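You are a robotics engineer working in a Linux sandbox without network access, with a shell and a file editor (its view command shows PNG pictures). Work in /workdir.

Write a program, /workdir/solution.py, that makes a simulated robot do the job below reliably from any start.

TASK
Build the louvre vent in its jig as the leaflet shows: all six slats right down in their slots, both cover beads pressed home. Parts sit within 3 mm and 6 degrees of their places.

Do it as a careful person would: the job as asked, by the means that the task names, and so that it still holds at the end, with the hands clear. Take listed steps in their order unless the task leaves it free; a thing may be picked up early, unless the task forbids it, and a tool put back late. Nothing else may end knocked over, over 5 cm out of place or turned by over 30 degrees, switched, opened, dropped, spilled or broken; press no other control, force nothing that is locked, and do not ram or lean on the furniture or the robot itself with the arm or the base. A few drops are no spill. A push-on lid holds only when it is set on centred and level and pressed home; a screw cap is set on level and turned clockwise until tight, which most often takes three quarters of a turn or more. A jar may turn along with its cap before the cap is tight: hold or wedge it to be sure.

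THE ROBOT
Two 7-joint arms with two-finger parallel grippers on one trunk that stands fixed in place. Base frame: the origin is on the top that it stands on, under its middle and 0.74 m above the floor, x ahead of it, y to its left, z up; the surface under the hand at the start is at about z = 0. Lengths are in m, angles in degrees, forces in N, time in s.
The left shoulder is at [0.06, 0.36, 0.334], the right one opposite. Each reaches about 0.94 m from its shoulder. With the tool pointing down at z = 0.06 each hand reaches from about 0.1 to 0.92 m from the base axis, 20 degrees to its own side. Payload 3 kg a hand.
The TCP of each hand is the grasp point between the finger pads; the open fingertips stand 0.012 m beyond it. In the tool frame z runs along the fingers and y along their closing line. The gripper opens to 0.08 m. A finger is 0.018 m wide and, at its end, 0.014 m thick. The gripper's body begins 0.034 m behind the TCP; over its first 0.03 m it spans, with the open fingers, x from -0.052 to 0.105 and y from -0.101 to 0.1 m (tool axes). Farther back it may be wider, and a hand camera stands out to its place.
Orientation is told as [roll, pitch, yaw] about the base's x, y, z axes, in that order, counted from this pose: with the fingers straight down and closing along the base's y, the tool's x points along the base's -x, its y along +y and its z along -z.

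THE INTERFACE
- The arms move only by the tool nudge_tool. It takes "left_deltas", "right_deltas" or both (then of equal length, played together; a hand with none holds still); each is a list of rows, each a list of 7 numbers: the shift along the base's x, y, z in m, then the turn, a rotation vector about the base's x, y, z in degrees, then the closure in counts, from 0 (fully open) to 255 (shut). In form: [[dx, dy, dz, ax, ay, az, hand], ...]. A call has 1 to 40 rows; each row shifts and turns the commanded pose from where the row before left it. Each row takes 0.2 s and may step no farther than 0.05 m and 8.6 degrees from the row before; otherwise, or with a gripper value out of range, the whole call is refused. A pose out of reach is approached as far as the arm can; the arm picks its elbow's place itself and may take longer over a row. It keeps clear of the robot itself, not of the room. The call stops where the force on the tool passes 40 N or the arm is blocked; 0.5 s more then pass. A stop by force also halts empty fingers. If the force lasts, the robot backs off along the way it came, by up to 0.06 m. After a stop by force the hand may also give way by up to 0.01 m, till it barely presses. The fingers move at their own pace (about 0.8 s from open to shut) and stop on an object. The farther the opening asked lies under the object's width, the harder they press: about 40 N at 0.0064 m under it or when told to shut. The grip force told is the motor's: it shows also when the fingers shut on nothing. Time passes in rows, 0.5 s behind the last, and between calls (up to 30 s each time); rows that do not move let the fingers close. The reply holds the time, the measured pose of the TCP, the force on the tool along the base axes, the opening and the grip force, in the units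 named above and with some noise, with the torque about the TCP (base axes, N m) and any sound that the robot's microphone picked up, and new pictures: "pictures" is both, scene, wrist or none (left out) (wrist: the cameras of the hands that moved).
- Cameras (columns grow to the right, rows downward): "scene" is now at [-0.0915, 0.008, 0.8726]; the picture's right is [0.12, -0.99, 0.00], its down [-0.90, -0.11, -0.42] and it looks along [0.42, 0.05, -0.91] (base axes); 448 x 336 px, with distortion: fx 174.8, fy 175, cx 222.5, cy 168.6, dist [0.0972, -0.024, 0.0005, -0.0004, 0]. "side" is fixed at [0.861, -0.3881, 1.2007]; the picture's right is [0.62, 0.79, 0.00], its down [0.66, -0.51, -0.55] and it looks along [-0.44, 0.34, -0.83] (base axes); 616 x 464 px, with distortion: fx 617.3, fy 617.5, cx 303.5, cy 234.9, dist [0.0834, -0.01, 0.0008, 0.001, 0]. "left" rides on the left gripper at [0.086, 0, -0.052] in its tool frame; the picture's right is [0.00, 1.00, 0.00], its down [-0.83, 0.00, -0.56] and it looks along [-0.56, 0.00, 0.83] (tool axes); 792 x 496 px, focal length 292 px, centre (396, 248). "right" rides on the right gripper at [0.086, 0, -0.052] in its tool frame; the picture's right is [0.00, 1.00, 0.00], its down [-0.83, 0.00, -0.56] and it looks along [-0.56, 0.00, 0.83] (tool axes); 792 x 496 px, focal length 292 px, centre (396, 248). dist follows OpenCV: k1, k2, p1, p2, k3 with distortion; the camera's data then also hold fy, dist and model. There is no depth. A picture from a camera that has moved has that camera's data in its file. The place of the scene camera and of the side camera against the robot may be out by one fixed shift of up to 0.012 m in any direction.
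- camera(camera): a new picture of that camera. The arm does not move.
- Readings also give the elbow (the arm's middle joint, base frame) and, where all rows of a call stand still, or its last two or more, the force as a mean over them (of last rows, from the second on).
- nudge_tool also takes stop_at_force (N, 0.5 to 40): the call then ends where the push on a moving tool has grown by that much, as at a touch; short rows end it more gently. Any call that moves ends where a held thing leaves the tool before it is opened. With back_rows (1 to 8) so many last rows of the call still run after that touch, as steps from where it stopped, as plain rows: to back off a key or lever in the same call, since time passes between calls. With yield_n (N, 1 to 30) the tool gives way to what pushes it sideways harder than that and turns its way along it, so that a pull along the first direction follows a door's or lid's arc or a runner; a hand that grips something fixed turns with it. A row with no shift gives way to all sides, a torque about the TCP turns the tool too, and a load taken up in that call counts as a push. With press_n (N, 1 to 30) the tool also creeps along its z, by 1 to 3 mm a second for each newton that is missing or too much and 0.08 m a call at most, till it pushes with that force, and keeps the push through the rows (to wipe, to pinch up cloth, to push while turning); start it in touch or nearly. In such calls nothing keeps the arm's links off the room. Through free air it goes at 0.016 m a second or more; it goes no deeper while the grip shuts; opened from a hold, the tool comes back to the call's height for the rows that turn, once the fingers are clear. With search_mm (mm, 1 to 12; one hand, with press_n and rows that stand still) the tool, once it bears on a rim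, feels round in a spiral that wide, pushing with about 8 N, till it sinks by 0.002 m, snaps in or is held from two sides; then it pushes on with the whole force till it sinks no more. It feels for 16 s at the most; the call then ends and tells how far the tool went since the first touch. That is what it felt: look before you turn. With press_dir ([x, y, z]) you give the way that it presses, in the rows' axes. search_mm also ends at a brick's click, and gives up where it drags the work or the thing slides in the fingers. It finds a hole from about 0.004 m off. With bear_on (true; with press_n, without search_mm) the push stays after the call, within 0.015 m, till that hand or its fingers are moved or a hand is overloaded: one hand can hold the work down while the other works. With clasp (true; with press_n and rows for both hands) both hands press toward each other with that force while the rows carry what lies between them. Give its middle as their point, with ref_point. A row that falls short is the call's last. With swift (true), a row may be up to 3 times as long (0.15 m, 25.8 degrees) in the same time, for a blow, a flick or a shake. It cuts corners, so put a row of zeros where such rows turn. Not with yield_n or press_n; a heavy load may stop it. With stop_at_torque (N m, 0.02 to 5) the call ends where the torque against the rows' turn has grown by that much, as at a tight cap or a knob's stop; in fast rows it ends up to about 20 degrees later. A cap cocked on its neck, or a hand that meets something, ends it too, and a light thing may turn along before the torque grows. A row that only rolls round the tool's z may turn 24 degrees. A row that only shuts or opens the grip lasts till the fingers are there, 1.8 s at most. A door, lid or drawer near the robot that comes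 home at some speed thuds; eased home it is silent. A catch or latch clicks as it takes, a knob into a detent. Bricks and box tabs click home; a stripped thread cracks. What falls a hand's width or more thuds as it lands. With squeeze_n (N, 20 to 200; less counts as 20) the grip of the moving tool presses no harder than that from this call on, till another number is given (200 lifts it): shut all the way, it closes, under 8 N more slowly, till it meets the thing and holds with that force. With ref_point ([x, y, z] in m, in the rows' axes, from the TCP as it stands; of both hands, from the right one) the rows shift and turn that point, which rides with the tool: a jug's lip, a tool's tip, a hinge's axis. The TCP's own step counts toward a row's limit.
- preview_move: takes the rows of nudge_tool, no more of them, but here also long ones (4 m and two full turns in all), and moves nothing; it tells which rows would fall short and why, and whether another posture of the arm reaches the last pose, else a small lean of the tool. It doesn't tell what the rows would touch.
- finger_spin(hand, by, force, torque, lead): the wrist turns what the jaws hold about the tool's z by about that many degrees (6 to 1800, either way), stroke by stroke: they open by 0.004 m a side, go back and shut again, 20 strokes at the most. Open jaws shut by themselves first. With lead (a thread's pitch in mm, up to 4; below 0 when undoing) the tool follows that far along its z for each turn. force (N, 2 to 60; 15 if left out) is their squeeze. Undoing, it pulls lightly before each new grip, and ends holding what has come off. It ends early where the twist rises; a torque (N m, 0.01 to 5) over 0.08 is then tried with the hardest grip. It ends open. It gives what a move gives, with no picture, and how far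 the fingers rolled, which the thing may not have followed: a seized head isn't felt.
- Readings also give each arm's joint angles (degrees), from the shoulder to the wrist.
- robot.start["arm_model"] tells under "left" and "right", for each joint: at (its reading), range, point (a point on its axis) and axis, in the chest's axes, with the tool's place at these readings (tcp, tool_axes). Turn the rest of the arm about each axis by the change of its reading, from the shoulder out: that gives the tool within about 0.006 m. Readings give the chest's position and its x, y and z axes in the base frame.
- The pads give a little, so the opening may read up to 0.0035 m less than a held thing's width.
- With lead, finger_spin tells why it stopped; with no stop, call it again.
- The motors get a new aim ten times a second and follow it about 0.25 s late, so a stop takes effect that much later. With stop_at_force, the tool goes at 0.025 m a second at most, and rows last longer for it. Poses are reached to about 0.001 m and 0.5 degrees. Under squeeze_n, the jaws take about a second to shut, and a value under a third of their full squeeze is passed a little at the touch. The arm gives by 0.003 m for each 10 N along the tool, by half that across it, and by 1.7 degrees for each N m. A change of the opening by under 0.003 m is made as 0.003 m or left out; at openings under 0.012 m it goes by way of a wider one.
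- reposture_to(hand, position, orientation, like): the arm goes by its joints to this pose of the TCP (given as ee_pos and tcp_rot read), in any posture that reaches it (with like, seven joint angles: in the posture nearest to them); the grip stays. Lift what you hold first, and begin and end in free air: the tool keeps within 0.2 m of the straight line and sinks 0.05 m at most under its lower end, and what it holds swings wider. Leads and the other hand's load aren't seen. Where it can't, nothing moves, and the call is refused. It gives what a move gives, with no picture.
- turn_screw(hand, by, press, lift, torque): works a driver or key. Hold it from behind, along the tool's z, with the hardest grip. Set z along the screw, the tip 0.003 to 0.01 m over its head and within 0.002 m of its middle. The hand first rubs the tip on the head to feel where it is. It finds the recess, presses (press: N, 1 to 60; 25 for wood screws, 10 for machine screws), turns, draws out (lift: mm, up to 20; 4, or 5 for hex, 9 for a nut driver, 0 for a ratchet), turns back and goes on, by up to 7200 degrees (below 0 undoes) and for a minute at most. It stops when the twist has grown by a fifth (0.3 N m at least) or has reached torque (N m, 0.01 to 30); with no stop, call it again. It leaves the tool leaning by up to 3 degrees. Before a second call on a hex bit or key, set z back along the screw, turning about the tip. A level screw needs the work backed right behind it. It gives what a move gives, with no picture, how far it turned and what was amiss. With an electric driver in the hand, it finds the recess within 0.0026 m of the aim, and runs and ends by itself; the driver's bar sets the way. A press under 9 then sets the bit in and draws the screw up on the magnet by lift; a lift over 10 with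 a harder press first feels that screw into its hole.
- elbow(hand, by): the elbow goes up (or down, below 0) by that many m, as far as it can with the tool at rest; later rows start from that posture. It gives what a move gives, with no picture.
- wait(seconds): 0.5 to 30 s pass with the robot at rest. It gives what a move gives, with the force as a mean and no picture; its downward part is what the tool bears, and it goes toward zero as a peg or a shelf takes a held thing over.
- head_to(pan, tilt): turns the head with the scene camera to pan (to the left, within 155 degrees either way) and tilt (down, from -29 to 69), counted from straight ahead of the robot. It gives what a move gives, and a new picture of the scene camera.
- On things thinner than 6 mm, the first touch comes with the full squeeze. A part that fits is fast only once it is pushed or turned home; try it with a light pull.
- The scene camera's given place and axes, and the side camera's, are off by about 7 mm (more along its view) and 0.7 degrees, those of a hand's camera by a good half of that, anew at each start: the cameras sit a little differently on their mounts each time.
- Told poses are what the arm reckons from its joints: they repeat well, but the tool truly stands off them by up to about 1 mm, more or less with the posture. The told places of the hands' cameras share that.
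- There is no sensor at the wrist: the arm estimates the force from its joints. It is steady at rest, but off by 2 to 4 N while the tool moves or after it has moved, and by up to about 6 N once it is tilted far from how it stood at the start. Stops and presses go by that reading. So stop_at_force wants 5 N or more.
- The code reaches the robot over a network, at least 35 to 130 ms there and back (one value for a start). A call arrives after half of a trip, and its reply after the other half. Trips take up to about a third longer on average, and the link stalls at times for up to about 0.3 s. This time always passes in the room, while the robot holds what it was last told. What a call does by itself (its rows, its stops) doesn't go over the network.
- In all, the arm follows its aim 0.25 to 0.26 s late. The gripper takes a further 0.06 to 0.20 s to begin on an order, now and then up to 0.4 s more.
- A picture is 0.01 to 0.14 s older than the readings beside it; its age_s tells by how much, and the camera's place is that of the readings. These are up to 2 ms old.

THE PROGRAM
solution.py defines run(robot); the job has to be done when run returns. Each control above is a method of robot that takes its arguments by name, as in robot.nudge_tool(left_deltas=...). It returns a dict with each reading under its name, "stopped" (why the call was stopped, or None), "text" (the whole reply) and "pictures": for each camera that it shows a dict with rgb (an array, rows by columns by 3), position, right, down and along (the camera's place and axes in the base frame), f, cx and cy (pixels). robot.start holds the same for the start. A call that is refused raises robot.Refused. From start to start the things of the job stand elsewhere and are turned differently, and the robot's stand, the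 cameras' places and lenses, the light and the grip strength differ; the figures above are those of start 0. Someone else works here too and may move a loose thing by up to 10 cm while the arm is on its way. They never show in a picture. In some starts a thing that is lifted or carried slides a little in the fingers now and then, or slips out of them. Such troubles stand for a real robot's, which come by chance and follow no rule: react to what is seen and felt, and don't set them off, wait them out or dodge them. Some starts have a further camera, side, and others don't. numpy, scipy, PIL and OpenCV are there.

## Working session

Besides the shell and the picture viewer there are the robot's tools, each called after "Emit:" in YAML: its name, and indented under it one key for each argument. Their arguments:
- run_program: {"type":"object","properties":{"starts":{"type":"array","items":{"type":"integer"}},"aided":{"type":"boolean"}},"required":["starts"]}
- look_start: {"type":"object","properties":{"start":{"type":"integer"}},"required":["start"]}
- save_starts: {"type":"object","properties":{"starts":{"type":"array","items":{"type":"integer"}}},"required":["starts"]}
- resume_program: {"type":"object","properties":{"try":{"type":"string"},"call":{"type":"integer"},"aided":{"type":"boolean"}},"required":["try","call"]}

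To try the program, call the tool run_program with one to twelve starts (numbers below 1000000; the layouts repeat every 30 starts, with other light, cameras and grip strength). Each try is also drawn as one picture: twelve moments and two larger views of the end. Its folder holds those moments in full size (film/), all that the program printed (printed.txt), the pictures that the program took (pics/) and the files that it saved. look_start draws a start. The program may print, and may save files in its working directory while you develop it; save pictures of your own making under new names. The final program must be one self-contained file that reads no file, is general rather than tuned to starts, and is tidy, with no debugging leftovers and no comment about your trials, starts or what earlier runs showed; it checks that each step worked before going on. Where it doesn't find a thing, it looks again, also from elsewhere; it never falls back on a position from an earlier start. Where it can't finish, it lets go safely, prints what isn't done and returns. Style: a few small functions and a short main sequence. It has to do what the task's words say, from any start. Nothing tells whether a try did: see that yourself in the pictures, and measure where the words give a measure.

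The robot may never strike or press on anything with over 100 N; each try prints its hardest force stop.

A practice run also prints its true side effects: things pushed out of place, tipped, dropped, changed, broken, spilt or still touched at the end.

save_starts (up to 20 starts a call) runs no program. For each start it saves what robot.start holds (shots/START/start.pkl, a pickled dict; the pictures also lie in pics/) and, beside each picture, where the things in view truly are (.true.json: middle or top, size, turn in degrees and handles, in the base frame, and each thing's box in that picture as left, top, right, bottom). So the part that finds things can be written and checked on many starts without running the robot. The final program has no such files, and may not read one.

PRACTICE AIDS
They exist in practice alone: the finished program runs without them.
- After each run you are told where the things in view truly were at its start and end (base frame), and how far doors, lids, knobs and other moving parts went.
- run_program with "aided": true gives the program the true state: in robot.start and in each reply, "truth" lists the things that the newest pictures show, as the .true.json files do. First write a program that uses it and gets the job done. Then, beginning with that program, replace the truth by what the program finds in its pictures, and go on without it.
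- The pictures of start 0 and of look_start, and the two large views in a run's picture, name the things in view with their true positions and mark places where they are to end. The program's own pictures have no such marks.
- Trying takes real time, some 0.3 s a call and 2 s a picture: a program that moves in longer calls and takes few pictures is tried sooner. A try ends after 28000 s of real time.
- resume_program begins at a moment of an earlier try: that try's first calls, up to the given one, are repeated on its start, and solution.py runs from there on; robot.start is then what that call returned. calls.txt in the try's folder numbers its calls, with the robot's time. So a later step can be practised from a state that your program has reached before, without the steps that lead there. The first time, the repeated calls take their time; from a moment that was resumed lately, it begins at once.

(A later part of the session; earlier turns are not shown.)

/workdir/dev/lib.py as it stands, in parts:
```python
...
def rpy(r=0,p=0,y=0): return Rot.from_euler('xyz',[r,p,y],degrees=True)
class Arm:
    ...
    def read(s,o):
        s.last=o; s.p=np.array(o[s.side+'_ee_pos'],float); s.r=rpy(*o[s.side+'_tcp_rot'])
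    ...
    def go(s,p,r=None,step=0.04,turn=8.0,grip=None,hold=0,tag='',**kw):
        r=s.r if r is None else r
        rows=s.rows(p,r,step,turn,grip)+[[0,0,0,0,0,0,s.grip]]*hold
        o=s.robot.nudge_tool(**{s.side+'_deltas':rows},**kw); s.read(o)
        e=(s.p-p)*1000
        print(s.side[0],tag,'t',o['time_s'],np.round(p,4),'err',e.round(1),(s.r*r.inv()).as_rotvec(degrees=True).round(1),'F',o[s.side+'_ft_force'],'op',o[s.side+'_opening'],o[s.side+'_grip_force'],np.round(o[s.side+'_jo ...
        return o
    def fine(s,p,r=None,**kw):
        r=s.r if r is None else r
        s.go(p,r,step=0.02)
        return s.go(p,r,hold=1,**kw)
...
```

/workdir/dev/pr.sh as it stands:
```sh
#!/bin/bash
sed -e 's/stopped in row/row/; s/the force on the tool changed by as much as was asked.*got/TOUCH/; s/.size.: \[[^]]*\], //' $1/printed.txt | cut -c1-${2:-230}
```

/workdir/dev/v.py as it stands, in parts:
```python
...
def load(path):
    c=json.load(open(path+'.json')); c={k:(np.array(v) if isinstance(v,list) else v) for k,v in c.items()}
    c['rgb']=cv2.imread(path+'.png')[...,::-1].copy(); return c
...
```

```bash
cd /workdir; ls runs/010_start100; for s in 100 108 104; do echo == $s; grep -A1 "^. in \|^. pre \|press" runs/010_start$s/log.txt | grep -v "^--" | tail -24 | sed -e 's/stopped in row/row/; s/the force on the tool changed by as much as was asked.*got/TOUCH/' | cut -c1-260; done
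```

```text
calls.txt
film
film.png
log.txt
pics
printed.txt
solution.py
== 100
r pre t 102.9 [ 0.36   -0.068   0.0988] err [ 0.7 -0.4 -0.5] [-0.1  0.1 -0.2] F [-0.5, -0.2, 3.2] op 0.0051 29.8 [ 16  10  20 148  63  36 -25]   
   TRUE [0.361, -0.056, 0.079] -90.0 31 [0.06, 0.097] ('in hand', array([  7. ,   0.7, -21.8]))
r in t 106.7 [ 0.36   -0.0569  0.0873] err [ 0.2 -0.4  0. ] [-0.1  0.1  0.3] F [-0.4, -0.6, 1.6] op 0.0051 30.2 [ 17  13  21 147  64  34 -26]   
r  t 107.7 [ 0.3602 -0.0573  0.0873] err [0.5 0.4 0. ] [0. 0. 0.] F [-1.0, -0.6, 1.1] op 0.02 0.1 [ 17  13  21 147  64  34 -26]   
r pre t 120.7 [ 0.36   -0.097   0.0988] err [-0.1  0.2 -0.4] [ 0.3  0.2 -0.1] F [0.4, -0.3, 1.8] op 0.0051 29.9 [ 15   8  18 151  62  38 -28]   
   TRUE [0.36, -0.085, 0.079] -90.0 32 [0.06, 0.098] ('in hand', array([  6.8,  -0. , -21.7]))
r in t 124.5 [ 0.36   -0.0859  0.0873] err [-0.4 -0.6  0.7] [ 0.1 -0.   0.1] F [0.4, 1.3, 1.1] op 0.0051 29.6 [ 16  11  18 150  63  36 -28]   
r  t 125.5 [ 0.3596 -0.0865  0.088 ] err [ 0.   0.  -0.1] [0. 0. 0.] F [-0.7, 1.8, 1.1] op 0.02 0.1 [ 16  11  18 150  63  36 -28]   
l pre t 147.3 [0.434  0.04   0.0847] err [-0.6  0.1  0.3] [-0.3  0.1  0.1] F [-0.1, 0.6, -1.4] op 0.0294 30.1 [ 35  24  10 125 -27  53 -24]   
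   TRUE [0.433, 0.02, 0.072] -90.0 0 [0.061, 0.083] ('in hand', array([23.7, -0.4, -3.4]))
l in t 149.9 [0.434  0.04   0.0717] err [-0.5 -0.3  7.7] [0.1 0.1 0.1] F [0.6, 1.4, 1.3] op 0.0294 30.1 [ 35  25  10 124 -27  53 -24] row 10 (left hand): TOUCH  
l  t 150.8 [0.4335 0.0397 0.0794] err [ 0.   0.1 -0.1] [0. 0. 0.] F [1.1, 1.4, 0.9] op 0.0483 0.0 [ 35  25  10 124 -27  53 -24]   
l press t 157.9 [0.4345 0.0899 0.0906] err [ 0.3 -0.3 -0.1] [-0.1 -0.   0.2] F [-6.8, 8.9, 30.1] op 0.0 21.1 [ 32  19   9 132 -28  50 -27]   
l  t 158.7 [0.434 0.09  0.096] err [ 0.4 -0.5 -5.2] [-0.2 -0.2  0. ] F [3.6, 3.1, 12.3] op 0.0 20.5 [ 32  19   9 132 -29  50 -26]   SHORT
l press t 164.8 [ 0.4346 -0.05    0.0848] err [ 0.5 -0.7  0. ] [-0.3 -0.2  0.1] F [-4.2, 8.5, 27.8] op 0.0 20.8 [ 40  33  13 109 -26  61 -21]   
l  t 165.6 [ 0.434 -0.05   0.096] err [ -0.3   1.  -11.3] [-0.   0.1  0.1] F [1.0, -0.1, 3.3] op 0.0 21.0 [ 40  33  13 109 -25  62 -21]   SHORT
r pre t 189.8 [0.286  0.     0.0847] err [ 0.7  0.1 -0.1] [ 0.1  0.1 -0.4] F [-0.7, 0.1, 0.2] op 0.0294 30.2 [ 26  22  35 134 -29  55  -6]   
   TRUE [0.287, 0.02, 0.072] 90.0 0 [0.062, 0.082] ('in hand', array([23.4, -0.2, -3. ]))
r in t 193.0 [0.286  0.     0.0717] err [-0.3 -0.3 -0.6] [-0.3 -0.3  0.1] F [1.1, -0.4, -0.1] op 0.0294 29.9 [ 27  24  34 134 -32  54  -4]   
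r  t 194.2 [ 0.2857 -0.0003  0.0711] err [-0.1  0.   0. ] [0. 0. 0.] F [0.8, -0.4, 0.5] op 0.0483 0.0 [ 27  24  34 134 -32  54  -4]   
r press t 201.7 [0.2862 0.0902 0.0837] err [-0.1  0.5 -1.9] [-0.  -0.1 -0.3] F [-0.9, -9.0, 27.0] op 0.0 22.8 [ 34  33  34 117 -31  64  -2]   
r  t 202.5 [0.286 0.09  0.096] err [-0.4 -1.  -9.7] [-0.   0.  -0.4] F [0.7, -0.6, 1.7] op 0.0 23.2 [ 34  32  34 117 -30  64  -2]   SHORT
r press t 208.7 [ 0.2858 -0.0496  0.0847] err [ 0.2  0.1 -2.9] [-0.4 -0.1  0.1] F [-6.3, -8.6, 29.5] op 0.0 22.7 [ 23  16  34 143 -30  50  -8]   
r  t 209.4 [ 0.286 -0.05   0.096] err [-1.   0.1 -7.4] [ 0.3 -0.2  0.2] F [1.1, 0.4, 2.7] op 0.0 23.0 [ 22  14  35 144 -28  50 -10]   SHORT
== 108
r pre t 97.4 [ 0.36   -0.168   0.0988] err [-0.3 -0.1 -0.3] [-0.3  0.   0.1] F [-0.5, -1.5, 1.2] op 0.0051 32.2 [ 11   4  11 156  56  42 -32]   
   TRUE [0.36, -0.156, 0.079] -90.0 31 [0.06, 0.098] ('in hand', array([  7. ,   0.5, -21.8]))
r in t 101.2 [ 0.36   -0.1569  0.0873] err [0.  0.  0.4] [0.3 0.2 0.3] F [-1.1, -2.2, 0.1] op 0.0051 32.1 [ 12   7  12 155  59  40 -34]   
r  t 102.2 [ 0.36   -0.1569  0.0877] err [ 0.1 -0.1  0. ] [-0.  -0.  -0.3] F [-0.4, -1.3, -0.1] op 0.02 0.0 [ 12   7  12 155  59  40 -34]   
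r pre t 114.7 [ 0.36   -0.197   0.0988] err [0.3 0.2 0.3] [-0.3 -0.2 -0.2] F [0.1, -1.5, 1.0] op 0.0051 32.4 [ 10   3   8 157  54  43 -34]   
   TRUE [0.361, -0.185, 0.079] -90.0 31 [0.06, 0.098] ('in hand', array([  7.4,  -0.1, -22.1]))
r in t 117.8 [ 0.36   -0.1859  0.0873] err [ 0.1 -4.5  4.5] [ 0.  -0.3  0.2] F [-0.4, -0.6, 0.8] op 0.0051 32.2 [ 10   4   9 157  56  42 -36] row 13 (right hand): TOUCH  
r  t 118.7 [ 0.3601 -0.1904  0.0918] err [0.  0.2 0. ] [0.1 0.3 0.1] F [0.2, -2.0, 1.6] op 0.02 0.1 [ 10   5   9 157  56  42 -36]   
l pre t 138.9 [ 0.434  -0.06    0.0847] err [-0.2  0.1  0.2] [-0.4  0.1 -0.2] F [-1.2, -0.2, -0.9] op 0.0294 32.1 [ 44  34   9 107 -22  61 -23]   
   TRUE [0.433, -0.081, 0.073] -91.0 1 [0.061, 0.084] ('in hand', array([24.1, -0.7, -2. ]))
l in t 142.3 [ 0.434  -0.06    0.0717] err [ 0.4 -0.9  6.4] [ 0.   0.1 -0.1] F [-1.8, -0.6, -3.0] op 0.0294 32.5 [ 44  35   9 107 -23  62 -23] row 14 (left hand): TOUCH  
l  t 143.5 [ 0.4344 -0.0609  0.0781] err [-0.8  0.6  0.1] [0. 0. 0.] F [-1.8, -1.1, -2.8] op 0.0483 0.0 [ 44  35   9 107 -23  61 -23]   
l press t 150.3 [ 0.435  -0.0103  0.091 ] err [ 0.2 -0.2 -0.1] [-0.1 -0.   0.1] F [-6.6, 8.4, 26.8] op 0.0 25.5 [ 41  28   8 116 -24  58 -24]   
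l  t 151.0 [ 0.434 -0.01   0.096] err [ 0.  -0.8 -5. ] [-0.3 -0.3 -0. ] F [-0.4, 0.4, 12.8] op 0.0 25.1 [ 41  28   8 116 -24  58 -24]   SHORT
l press t 157.1 [ 0.434  -0.1507  0.085 ] err [ 0.5 -0.7  0. ] [-0.   0.1  0.2] F [-8.8, 9.5, 27.3] op 0.0 24.3 [ 49  46  11  86 -22  72 -21]   
l  t 157.8 [ 0.434 -0.15   0.096] err [  0.1  -0.5 -11.1] [-0.2  0.1  0.1] F [-0.2, -2.6, 4.2] op 0.0 25.1 [ 49  46  11  86 -22  72 -21]   SHORT
r pre t 180.5 [ 0.286  -0.1     0.0847] err [ 0.1  0.1 -0.4] [-0.1  0.1  0.1] F [1.3, 0.8, 2.5] op 0.0294 31.9 [ 23   9  30 151 -27  45 -14]   
   TRUE [0.286, -0.08, 0.071] 90.0 0 [0.061, 0.082] ('in hand', array([23.7,  0.1, -3.6]))
r in t 183.7 [ 0.286  -0.1     0.0717] err [-0.2 -0.1  0.4] [ 0.3 -0.1  0. ] F [0.5, 0.5, 2.2] op 0.0294 32.0 [ 23  11  29 151 -30  44 -11]   
r  t 184.8 [ 0.2858 -0.1001  0.0721] err [ 0.1 -0.1 -0.1] [ 0.1 -0.  -0. ] F [0.3, 0.4, 2.8] op 0.0483 0.1 [ 23  11  29 151 -30  44 -11]   
r press t 191.8 [ 0.286  -0.0102  0.084 ] err [ 0.1  0.3 -2.1] [-0.1 -0.3 -0.5] F [-1.5, -6.4, 28.2] op 0.0 25.2 [ 29  20  31 136 -28  53  -7]   
r  t 192.6 [ 0.286 -0.01   0.096] err [-0.4 -0.5 -7.8] [-0.1 -0.2  0.1] F [0.5, 0.4, 1.6] op 0.0 25.0 [ 29  19  32 136 -27  54  -8]   SHORT
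r press t 198.7 [ 0.2861 -0.1498  0.0841] err [ 0.1  0.3 -2.3] [ 0.1 -0.3  0.1] F [-2.5, -5.3, 26.0] op 0.0 25.5 [ 19   4  28 158 -29  41 -16]   
r  t 199.4 [ 0.286 -0.15   0.096] err [ 0.  -0.5 -6.9] [-0.3  0.  -0.4] F [0.9, 0.5, 0.6] op 0.0 25.2 [ 20   2  29 159 -27  42 -18]   SHORT
== 104
l pre t 56.0 [0.36   0.09   0.0988] err [-0.1 -0.3  0.2] [ 0.1  0.1 -0.3] F [0.5, 0.2, 0.2] op 0.005 30.1 [ 21  21  24 130 -17  67  63]   
   TRUE [0.36, 0.102, 0.08] -91.0 32 [0.061, 0.098] ('in hand', array([  6.7,   0.7, -21.6]))
l in t 60.0 [0.36   0.1011 0.0873] err [ 0.2 -0.2 -0.3] [0.1 0.1 0.2] F [0.2, 0.1, -0.6] op 0.005 31.0 [ 20  21  24 132 -18  65  63]   
l  t 60.9 [0.3602 0.1009 0.087 ] err [0.2 0.9 0.3] [0. 0. 0.] F [0.6, 0.2, 0.1] op 0.02 0.1 [ 20  21  24 132 -18  65  63]   
r pre t 82.2 [0.36   0.061  0.0988] err [ 0.2 -0.2  0.3] [ 0.   0.3 -0.2] F [-2.5, -0.6, 2.0] op 0.005 31.1 [ 20  22  30 135  58  27 -10]   
   TRUE [0.36, 0.073, 0.08] -90.0 31 [0.061, 0.098] ('in hand', array([  6.5,   0.6, -21.7]))
r in t 86.1 [0.36   0.0721 0.0873] err [-0.1  0.7 -0.4] [ 0.3 -0.3  0.1] F [-2.4, -1.6, 0.4] op 0.005 31.2 [ 22  24  29 133  59  26 -11]   
r  t 87.1 [0.3599 0.0728 0.0869] err [0.2 0.  1. ] [0. 0. 0.] F [-2.7, 0.6, 2.7] op 0.02 0.1 [ 22  24  29 133  59  26 -11]   
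r pre t 99.2 [0.36   0.032  0.0988] err [-0.4  0.1  0.2] [-0.1 -0.2  0.1] F [-3.5, 0.4, 1.7] op 0.005 30.8 [ 20  18  27 138  60  29 -14]   
   TRUE [0.36, 0.044, 0.079] -90.0 31 [0.06, 0.098] ('in hand', array([  7.1,  -0.1, -22.2]))
r in t 103.1 [0.36   0.0431 0.0873] err [-0.1 -0.8  0.2] [ 0.1 -0.2  0. ] F [-1.7, 2.0, 2.8] op 0.005 31.2 [ 21  21  28 137  61  28 -15]   
r  t 104.0 [0.3599 0.0423 0.0875] err [ 0.3 -0.2 -1.2] [0. 0. 0.] F [-2.5, -0.5, 1.4] op 0.02 0.0 [ 21  22  28 137  61  27 -15]   
r pre t 116.7 [0.36   0.003  0.0988] err [-0.3  0.   0.6] [-0.3 -0.1 -0.3] F [-1.8, -0.3, 1.9] op 0.005 30.4 [ 19  16  26 142  62  31 -17]   
   TRUE [0.359, 0.015, 0.08] -90.0 30 [0.061, 0.099] ('in hand', array([  5.9,   0.4, -22. ]))
r in t 120.7 [0.36   0.0141 0.0873] err [0.2 0.7 0.1] [-0.1 -0.1  0.1] F [-1.9, -1.7, 2.1] op 0.005 31.3 [ 20  19  26 140  62  29 -18]   
r  t 121.8 [0.3602 0.0148 0.0874] err [0.  0.1 0. ] [0. 0. 0.] F [-2.5, -0.5, 3.0] op 0.02 0.1 [ 20  19  26 140  62  29 -18]   
l pre t 142.5 [0.434  0.14   0.0847] err [ 0.1  0.1 -0.3] [ 0.   0.  -0.2] F [0.9, 0.5, 0.5] op 0.0294 31.1 [ 21  17  14 138 -34  47 -26]   
   TRUE [0.434, 0.12, 0.072] -90.0 0 [0.062, 0.082] ('in hand', array([23.5, -0. , -2.7]))
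l in t 145.8 [0.434  0.14   0.0717] err [0.2 0.7 0. ] [-0.3  0.1  0. ] F [0.3, 0.3, 0.1] op 0.0294 30.4 [ 22  19  13 138 -35  45 -25]   
l  t 146.8 [0.4342 0.1407 0.0717] err [0. 0. 0.] [0. 0. 0.] F [0.3, 0.4, 0.7] op 0.0484 0.1 [ 22  19  14 138 -35  45 -25]   
l press t 153.6 [0.4342 0.1889 0.0843] err [-0.1  0.3 -2.5] [-0.2 -0.1 -0. ] F [-5.3, 5.4, 27.9] op 0.0 24.2 [ 18  14  12 143 -37  43 -28]   
l  t 154.3 [0.434 0.19  0.096] err [-0.7  0.3 -9.3] [0.3 0.  0. ] F [0.1, -0.3, -0.6] op 0.0 24.5 [ 18  13  12 144 -37  44 -29]   SHORT
l press t 157.7 [0.4338 0.0501 0.0842] err [-0.4 -0.3 -2.3] [ 0.1 -0.1  0.1] F [0.5, 0.9, 0.4] op 0.0 0.1 [ 27  24  18 126 -31  54 -22] row 2 (left hand): the force on the tool passed its limit at 40 N (the readings are from after the stop); the commanded pose
l  t 158.4 [0.434 0.05  0.096] err [0.  0.  0.1] [ 0.1 -0.1  0.1] F [0.8, 0.7, -0.9] op 0.0 0.0 [ 27  23  18 126 -30  55 -23]   
```

```bash
cd /workdir; cat > dev/exp_tail.py <<'EOF'
import io,contextlib,sys,re
LOG=open('log.txt','w')
def say(*a): print(*a,file=OUT); print('##',*a,file=LOG)
def run(robot):
    global OUT
    OUT=sys.stdout
    with contextlib.redirect_stdout(LOG): run2(robot)
    LOG.flush()
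def run2(robot):
    L=Arm(robot,'left'); R=Arm(robot,'right')
    b=[t['centre'] for t in robot.start['truth'] if t['name']=='cover bead']
    fx,fy=b[0][0],(b[0][1]+b[1][1])/2
    L.go([0.45,0.42,0.35]); R.go([0.45,-0.42,0.35])
    A,sg=L,1
    by=fy+sg*0.37; pit=rpy(0,22,0)
    A.go([0.36,by,0.2],pit,grip=80)
    A.go([fx,by,0.11],pit,hold=1,pictures='wrist')
    A.fine([fx,by,0.0457],pit)
    o=A.go(A.p,grip=255,tag='grip',pictures='wrist'); off=A.p[0]-fx
    o=A.go([fx,by,0.11],step=0.01,hold=2,tag='lifted',pictures='wrist')
    A.go([fx,fy+sg*0.1,0.13],pit)
    c=np.array([fx+sg*0.074,fy,0.056]); end=c+[0,-off,0.0457-0.033]
    A.go(end+[0,0,0.05],rpy(0,22,-90),hold=1,pictures='wrist')
    for i,(dx,dy,dw) in enumerate([(0,0,0),(.7,0,0),(-.7,0,0),(0,.7,0),(0,-.7,0),(1.5,0,0),(-1.5,0,0),(0,1.5,0),(0,-1.5,0),(0,0,.6),(0,0,-.6),(0,0,1.2),(0,0,-1.2),(2,2,0),(-2,1,.8),(1,-2,-.8)]):
        r=rpy(0,22,-90+dw); e=end+[dx/1000,dy/1000,0]
        A.go(e+[0,0,0.016],r); A.go(e+[0,0,0.015],r)
        o=A.fine(e+[0,0,0.014],r,tag='pre',pictures='wrist' if i==0 else 'none')
        def st(o): return '%s yaw %.1f F %s T %s'%(((A.p-end)*1000).round(1),o['left_tcp_rot'][2]+90,o['left_ft_force'],o['left_torque'])
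        o=A.go(e+[0,0,0.004],r,step=0.001,stop_at_force=5,tag='in')
        say((dx,dy,dw),st(o),'STOP' if o['stopped'] else '')
        if A.p[2]-end[2]>0.006:
            t=o['time_s']
            o=robot.nudge_tool(left_deltas=[[0,0,0,0,0,0,255]]*5,press_n=8,press_dir=[0,0,-1],search_mm=4); A.read(o)
            say('   search',round(o['time_s']-t,1),st(o),(o['stopped'] or '')[:200]); print(o['text'])
        A.go(A.p+[0,0,0.012],step=0.004)
        o=A.go([A.p[0],A.p[1],end[2]+0.02],step=0.004,pictures='wrist')
        t=[t for t in o['truth'] if t['name']=='cover bead' and t['centre'][2]>0.05]
        print([(q['name'],q['centre'],q['yaw']) for q in o['truth'] if 'frame' in q['name'] or 'board' in q['name']])
        if t: print(((t[0]['centre']-A.p)*1000).round(1),t[0]['yaw'],t[0]['tilt'])
EOF
cat dev/lib.py dev/exp_tail.py > solution.py
```

```text
(no output)
```

Emit:
run_program:
  starts: [105]
  aided: true

```text
start 105: the program ran to its end; ended at 269 s after 137 calls; force stops 0; side effects: vent bead1 is still touched; picture: runs/011_start105/film.png
truly, at the start (base frame, m): louvre slat middle [0.31, 0.215, 0.043], turned -90.0 degrees; louvre slat middle [0.31, 0.265, 0.043], turned -90.0 degrees; louvre slat middle [0.31, 0.315, 0.043], turned -90.0 degrees; louvre slat middle [0.31, -0.175, 0.043], turned -90.0 degrees; louvre slat middle [0.31, -0.225, 0.043], turned -90.0 degrees; louvre slat middle [0.31, -0.275, 0.043], turned -90.0 degrees; cover bead middle [0.31, -0.35, 0.033], turned 0.0 degrees; cover bead middle [0.31, 0.39, 0.033], turned 0.0 degrees; louvre vent leaflet middle [0.569, -0.016, 0.133], turned -87.0 degrees; louvre frame middle [0.31, 0.02, 0.038], turned -90.0 degrees; louvre vent kit board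 middle [0.31, 0.02, 0.018], turned -90.0 degrees
truly, at the end (base frame, m): louvre slat middle [0.31, 0.215, 0.043], turned -90.0 degrees; louvre slat middle [0.31, 0.265, 0.043], turned -90.0 degrees; louvre slat middle [0.31, 0.315, 0.043], turned -90.0 degrees; louvre slat middle [0.31, -0.175, 0.043], turned -90.0 degrees; louvre slat middle [0.31, -0.225, 0.043], turned -90.0 degrees; louvre slat middle [0.31, -0.275, 0.043], turned -90.0 degrees; cover bead middle [0.31, -0.35, 0.033], turned 0.0 degrees; cover bead middle [0.384, 0.021, 0.079], turned -90.0 degrees; louvre frame middle [0.31, 0.02, 0.038], turned -90.0 degrees; louvre vent kit board middle [0.31, 0.02, 0.018], turned -90.0 degrees; louvre vent leaflet middle [0.569, -0.016, 0.133], turned -87.0 degrees
 the measured one
(0, 1.5, 0) [-0.2  1.3  6.3] yaw -0.1 F [-1.6, -1.1, -2.9] T [0.17, -0.39, 0.15] 
   search 18.0 [-0.4  0.6  2.5] yaw -1.1 F [1.2, -0.6, 4.4] T [-0.21, -0.07, 0.58] 
(0, -1.5, 0) [ 0.1 -1.7 11. ] yaw 0.0 F [-3.2, -0.1, -0.2] T [0.08, -0.29, 0.02] STOP
   search 5.6 [0.8 0.9 3.2] yaw -0.6 F [-1.7, 0.7, -0.6] T [0.05, -0.19, -0.09] stopped in row 5 (left hand): it sank and bears again, or is held from two sides; the commanded pose is now the measured one
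(0, 0, 0.6) [0.4 0.5 8.8] yaw 0.4 F [-2.2, 1.1, -0.1] T [-0.1, -0.21, -0.11] STOP
   search 2.7 [0.4 0.9 2.7] yaw -0.1 F [-1.5, 0.4, 0.3] T [-0.14, -0.09, 0.15] stopped in row 5 (left hand): it sank and bears again, or is held from two sides; the commanded pose is now the measured one
(0, 0, -0.6) [-0.2  0.4 10.1] yaw -0.6 F [-2.9, 0.7, -0.6] T [-0.06, -0.43, 0.06] STOP
   search 11.4 [0.2 2.9 2.1] yaw 0.9 F [-3.5, 0.2, 3.1] T [-0.01, -0.22, -0.19] stopped in row 5 (left hand): it sank and bears again, or is held from two sides; the commanded pose is now the measured one
(0, 0, 1.2) [ 0.6 -0.9  9.9] yaw 0.9 F [-3.4, 1.4, -0.4] T [-0.05, -0.25, -0.25] STOP
   search 5.1 [0.5 2.9 2. ] yaw 0.9 F [-4.4, 0.2, 1.4] T [-0.01, -0.38, -0.18] stopped in row 5 (left hand): it sank and bears again, or is held from two sides; the commanded pose is now the measured one
(0, 0, -1.2) [ 0.  -0.   9.7] yaw -0.8 F [-3.2, 1.5, 1.1] T [-0.2, -0.25, 0.04] STOP
   search 8.7 [-0.1  3.7  1.9] yaw 1.2 F [-3.2, -0.1, 0.9] T [-0.07, -0.28, 0.01] stopped in row 5 (left hand): it sank and bears again, or is held from two sides; the commanded pose is now the measured one
(2, 2, 0) [2.3 1.8 9. ] yaw 0.1 F [-4.4, 0.7, 0.9] T [0.15, -0.28, 0.1] STOP
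   search 6.8 [-0.3  2.8  1.9] yaw 0.5 F [-2.4, 0.6, 1.6] T [0.0, -0.21, -0.08] stopped in row 5 (left hand): it sank and bears again, or is held from two sides; the commanded pose is now the measured one
(-2, 1, 0.8) [-1.9  1.2  8.4] yaw 0.8 F [-3.8, 0.9, 2.0] T [0.09, -0.28, -0.02] STOP
   search 5.1 [-0.5  3.3  1.9] yaw 1.1 F [-2.6, 0.6, 1.5] T [-0.08, -0.17, -0.16] stopped in row 5 (left hand): it sank and bears again, or is held from two sides; the commanded pose is now the measured one
(1, -2, -0.8) [ 1.4 -1.4  7.8] yaw -1.2 F [-3.0, 0.5, 1.0] T [0.0, -0.28, -0.05] STOP
   search 8.3 [-0.4  4.2  2.1] yaw 0.5 F [-1.4, 1.0, 1.8] T [0.03, -0.14, 0.08] stopped in row 5 (left hand): it sank and bears again, or is held from two sides; the commanded pose is now the measured one
```

```bash
cd /workdir; cut -c1-150 runs/011_start105/printed.txt | head -14; grep -v "^[lr] \|^##\|^left\|^right\|^chest\|^head\|^time" runs/011_start105/log.txt | cut -c1-330 | head -60
```

```text
(0, 0, 0) [0.1 0.3 3.6] yaw 0.0 F [-1.7, -0.2, 1.0] T [-0.12, -0.17, -0.15] 
(0.7, 0, 0) [ 0.4 -0.1  8.2] yaw 0.0 F [-1.7, 2.6, 0.4] T [-0.21, -0.12, -0.13] STOP
   search 11.6 [ 0.5 -0.8  2.1] yaw -0.7 F [-2.7, 2.5, 0.7] T [-0.19, -0.36, -0.1] stopped in row 5 (left hand): it sank and bears again, or is held f
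(-0.7, 0, 0) [-0.5 -0.4  8.9] yaw 0.3 F [-3.2, 0.3, 0.1] T [-0.01, -0.27, -0.17] STOP
   search 4.6 [ 0.6 -0.8  2. ] yaw -0.3 F [-3.0, 1.6, 1.3] T [-0.11, -0.28, -0.16] stopped in row 5 (left hand): it sank and bears again, or is held f
(0, 0.7, 0) [0.2 0.8 9.4] yaw 0.2 F [-2.7, 1.7, -0.6] T [-0.27, -0.2, -0.11] STOP
   search 3.6 [1.1 1.2 0.6] yaw 0.4 F [-2.9, 0.7, 1.3] T [-0.07, -0.11, -0.12] stopped in row 5 (left hand): it sank and bears again, or is held from 
(0, -0.7, 0) [ 0.6 -0.5 10.2] yaw 0.0 F [-1.3, 4.4, 0.2] T [-0.1, 0.35, -0.21] STOP
   search 18.2 [-2.3 -0.5  1.8] yaw -0.9 F [-4.0, -0.9, 6.8] T [-0.32, 0.25, -0.11] 
(1.5, 0, 0) [1.2 0.8 9.7] yaw 0.2 F [-4.3, 2.7, 0.8] T [-0.13, -0.56, -0.13] STOP
   search 6.6 [-0.1  0.9  1.8] yaw 0.7 F [-3.4, 1.0, 1.0] T [-0.15, -0.23, -0.05] stopped in row 5 (left hand): it sank and bears again, or is held fr
(-1.5, 0, 0) [-0.5  0.2 10. ] yaw -0.2 F [-2.4, 1.6, -0.2] T [-0.21, -0.11, 0.07] STOP
   search 5.4 [ 1.4 -0.8  9.6] yaw 0.2 F [-4.1, 1.4, 0.0] T [-0.14, -0.37, -0.14] stopped in row 5 (left hand): it sank and bears again, or is held fr
(0, 1.5, 0) [-0.2  1.3  6.3] yaw -0.1 F [-1.6, -1.1, -2.9] T [0.17, -0.39, 0.15] 
[('louvre frame', [0.31, 0.02, 0.038], -90.0), ('louvre vent kit board', [0.31, 0.02, 0.018], -90.0)]
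[  0.1  -0.6 -12.9] -90.0 0
the left tool went since the first touch: [0.0, -0.0009, -0.0002]
stopped in row 5 (left hand): it sank and bears again, or is held from two sides; the commanded pose is now the measured one
[('louvre frame', [0.31, 0.02, 0.038], -91.0), ('louvre vent kit board', [0.31, 0.02, 0.018], -90.0)]
[ -0.4  -0.2 -12.5] -91.0 0
the left tool went since the first touch: [0.0009, 0.0001, -0.006]
stopped in row 5 (left hand): it sank and bears again, or is held from two sides; the commanded pose is now the measured one
[('louvre frame', [0.31, 0.02, 0.038], -90.0), ('louvre vent kit board', [0.31, 0.02, 0.018], -90.0)]
[  0.1  -0.2 -12.6] -90.0 0
the left tool went since the first touch: [0.0007, -0.0002, -0.0014]
heard: snap
stopped in row 5 (left hand): it sank and bears again, or is held from two sides; the commanded pose is now the measured one
[('louvre frame', [0.311, 0.021, 0.056], -90.0), ('louvre vent kit board', [0.31, 0.02, 0.018], -90.0)]
[  0.   -0.3 -11.9] -90.0 1
the left tool went since the first touch: [-0.0031, 0.0002, -0.0015]
[('louvre frame', [0.307, 0.021, 0.056], -90.0), ('louvre vent kit board', [0.31, 0.02, 0.018], -90.0)]
[  0.1  -0.3 -13.6] -90.0 2
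the left tool went since the first touch: [-0.0015, 0.0001, -0.0081]
stopped in row 5 (left hand): it sank and bears again, or is held from two sides; the commanded pose is now the measured one
[('louvre frame', [0.31, 0.021, 0.056], -89.0), ('louvre vent kit board', [0.31, 0.02, 0.018], -90.0)]
[  0.    0.4 -13.1] -89.0 1
the left tool went since the first touch: [0.0019, -0.0008, -0.0002]
stopped in row 5 (left hand): it sank and bears again, or is held from two sides; the commanded pose is now the measured one
[('louvre frame', [0.311, 0.018, 0.057], -90.0), ('louvre vent kit board', [0.31, 0.02, 0.018], -90.0)]
[ -0.5   0.  -13.8] -90.0 4
the left tool went since the first touch: [-0.0004, 0.0, 0.001]
heard: pop
[('louvre frame', [0.309, 0.021, 0.038], -90.0), ('louvre vent kit board', [0.31, 0.02, 0.018], -90.0)]
[  0.   -0.7 -12.9] -91.0 2
the left tool went since the first touch: [0.0007, 0.0028, -0.0072]
stopped in row 5 (left hand): it sank and bears again, or is held from two sides; the commanded pose is now the measured one
[('louvre frame', [0.311, 0.02, 0.038], -90.0), ('louvre vent kit board', [0.31, 0.02, 0.018], -90.0)]
[ -0.8  -1.2 -12.8] -90.0 0
the left tool went since the first touch: [-0.0002, 0.0003, -0.006]
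stopped in row 5 (left hand): it sank and bears again, or is held from two sides; the commanded pose is now the measured one
[('louvre frame', [0.31, 0.02, 0.038], -90.0), ('louvre vent kit board', [0.31, 0.02, 0.018], -90.0)]
[ -0.7  -1.7 -13. ] -90.0 0
the left tool went since the first touch: [0.0002, 0.0029, -0.0004]
stopped in row 5 (left hand): it sank and bears again, or is held from two sides; the commanded pose is now the measured one
[('louvre frame', [0.31, 0.02, 0.038], -89.0), ('louvre vent kit board', [0.31, 0.02, 0.018], -90.0)]
[  0.1  -2.2 -12.8] -89.0 0
the left tool went since the first touch: [-0.0002, 0.0038, -0.008]
stopped in row 5 (left hand): it sank and bears again, or is held from two sides; the commanded pose is now the measured one
[('louvre frame', [0.31, 0.02, 0.038], -89.0), ('louvre vent kit board', [0.31, 0.02, 0.018], -90.0)]
[ -0.4  -1.8 -12. ] -89.0 0
the left tool went since the first touch: [-0.0001, 0.0038, -0.0077]
stopped in row 5 (left hand): it sank and bears again, or is held from two sides; the commanded pose is now the measured one
[('louvre frame', [0.31, 0.02, 0.038], -89.0), ('louvre vent kit board', [0.31, 0.02, 0.018], -90.0)]
[  0.4  -1.9 -11.6] -89.0 1
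the left tool went since the first touch: [-0.0028, 0.0012, -0.007]
stopped in row 5 (left hand): it sank and bears again, or is held from two sides; the commanded pose is now the measured one
[('louvre frame', [0.31, 0.02, 0.038], -90.0), ('louvre vent kit board', [0.31, 0.02, 0.018], -90.0)]
[ -0.1  -1.9 -10.9] -90.0 1
the left tool went since the first touch: [0.0013, 0.0023, -0.0064]
stopped in row 5 (left hand): it sank and bears again, or is held from two sides; the commanded pose is now the measured one
[('louvre frame', [0.31, 0.02, 0.038], -89.0), ('louvre vent kit board', [0.31, 0.02, 0.018], -90.0)]
[ -0.3  -2.4 -10.6] -89.0 1
the left tool went since the first touch: [-0.0016, 0.0056, -0.0059]
stopped in row 5 (left hand): it sank and bears again, or is held from two sides; the commanded pose is now the measured one
```

Emit:
save_starts:
  starts: [200,201,202,203,204,205,206,207,208,209,210,211,212,213,214,215,216,217,218,219]

```text
shots/200: start.pkl, pics/000_scene.true.json, pics/000_right.true.json, pics/000_left.true.json, pics/000_side.true.json
shots/201: start.pkl, pics/000_scene.true.json, pics/000_right.true.json, pics/000_left.true.json, pics/000_side.true.json
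shots/202: start.pkl, pics/000_scene.true.json, pics/000_right.true.json, pics/000_left.true.json, pics/000_side.true.json
shots/203: start.pkl, pics/000_scene.true.json, pics/000_right.true.json, pics/000_left.true.json, pics/000_side.true.json
shots/204: start.pkl, pics/000_scene.true.json, pics/000_right.true.json, pics/000_left.true.json, pics/000_side.true.json
shots/205: start.pkl, pics/000_scene.true.json, pics/000_right.true.json, pics/000_left.true.json, pics/000_side.true.json
shots/206: start.pkl, pics/000_scene.true.json, pics/000_right.true.json, pics/000_left.true.json, pics/000_side.true.json
shots/207: start.pkl, pics/000_scene.true.json, pics/000_right.true.json, pics/000_left.true.json, pics/000_side.true.json
shots/208: start.pkl, pics/000_scene.true.json, pics/000_right.true.json, pics/000_left.true.json, pics/000_side.true.json
shots/209: start.pkl, pics/000_scene.true.json, pics/000_right.true.json, pics/000_left.true.json, pics/000_side.true.json
shots/210: start.pkl, pics/000_scene.true.json, pics/000_right.true.json, pics/000_left.true.json, pics/000_side.true.json
shots/211: start.pkl, pics/000_scene.true.json, pics/000_right.true.json, pics/000_left.true.json, pics/000_side.true.json
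shots/212: start.pkl, pics/000_scene.true.json, pics/000_right.true.json, pics/000_left.true.json, pics/000_side.true.json
shots/213: start.pkl, pics/000_scene.true.json, pics/000_right.true.json, pics/000_left.true.json, pics/000_side.true.json
shots/214: start.pkl, pics/000_scene.true.json, pics/000_right.true.json, pics/000_left.true.json, pics/000_side.true.json
shots/215: start.pkl, pics/000_scene.true.json, pics/000_right.true.json, pics/000_left.true.json, pics/000_side.true.json
shots/216: start.pkl, pics/000_scene.true.json, pics/000_right.true.json, pics/000_left.true.json, pics/000_side.true.json
shots/217: start.pkl, pics/000_scene.true.json, pics/000_right.true.json, pics/000_left.true.json, pics/000_side.true.json
shots/218: start.pkl, pics/000_scene.true.json, pics/000_right.true.json, pics/000_left.true.json, pics/000_side.true.json
shots/219: start.pkl, pics/000_scene.true.json, pics/000_right.true.json, pics/000_left.true.json, pics/000_side.true.json
```

```bash
cd /workdir; python3 - <<'EOF'
import pickle,glob,numpy as np,collections
c=collections.Counter(); P=[]
for f in sorted(glob.glob('shots/*/start.pkl')):
    S=pickle.load(open(f,'rb'))
    for s in ('left','right'):
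        p=S['pictures'][s]; c[(p['rgb'].shape,p['f'],p['cx'],p['cy'],'dist' in p)]+=1
    P.append(S['left_ee_pos']+S['right_ee_pos']+S['left_tcp_rot']+S['right_tcp_rot']+list(S['chest position']))
print(c); P=np.array(P); print(P.min(0),P.max(0),sep='\n'); print(S.keys()); print({k:v for k,v in p.items() if k!='rgb'})
print(S['arm_model']['left']['range'])
EOF
```

```text
Counter({((496, 792, 3), 291.9, 396.0, 248.0, False): 100})
[ 4.467e-01  2.910e-02  2.696e-01  4.535e-01 -4.464e-01  2.703e-01
 -1.000e-01 -1.000e-01 -2.000e-01 -1.000e-01 -1.000e-01 -1.000e-01
 -2.000e-04 -2.000e-04  3.338e-01]
[ 6.534e-01  3.952e-01  3.736e-01  6.894e-01 -3.040e-02  3.779e-01
  1.000e-01  1.000e-01  2.000e-01  0.000e+00  1.000e-01  2.000e-01
  2.000e-04  2.000e-04  3.342e-01]
dict_keys(['stopped', 'text', 'time_s', 'left_ee_pos', 'left_tcp_rot', 'left_ft_force', 'left_torque', 'left_opening', 'left_grip_force', 'left_joint angles', 'left_elbow', 'right_ee_pos', 'right_tcp_rot', 'right_ft_force', 'right_torque', 'right_opening', 'right_grip_force', 'right_joint angles', 'right_elbow', 'chest position', 'chest axes', 'pictures', 'arm_model'])
{'position': array([ 0.4692, -0.1507,  0.4057]), 'right': array([-1.2e-03,  1.0e+00, -2.0e-04]), 'down': array([0.8267, 0.0011, 0.5627]), 'along': array([ 5.627e-01,  5.000e-04, -8.267e-01]), 'f': 291.9, 'cx': 396.0, 'cy': 248.0, 'age_s': 0.086}
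[[-164.0, 164.0], [-99.0, 99.0], [-164.0, 164.0], [6.0, 174.0], [-164.0, 164.0], [-33.0, 179.0], [-209.0, 119.0]]
```

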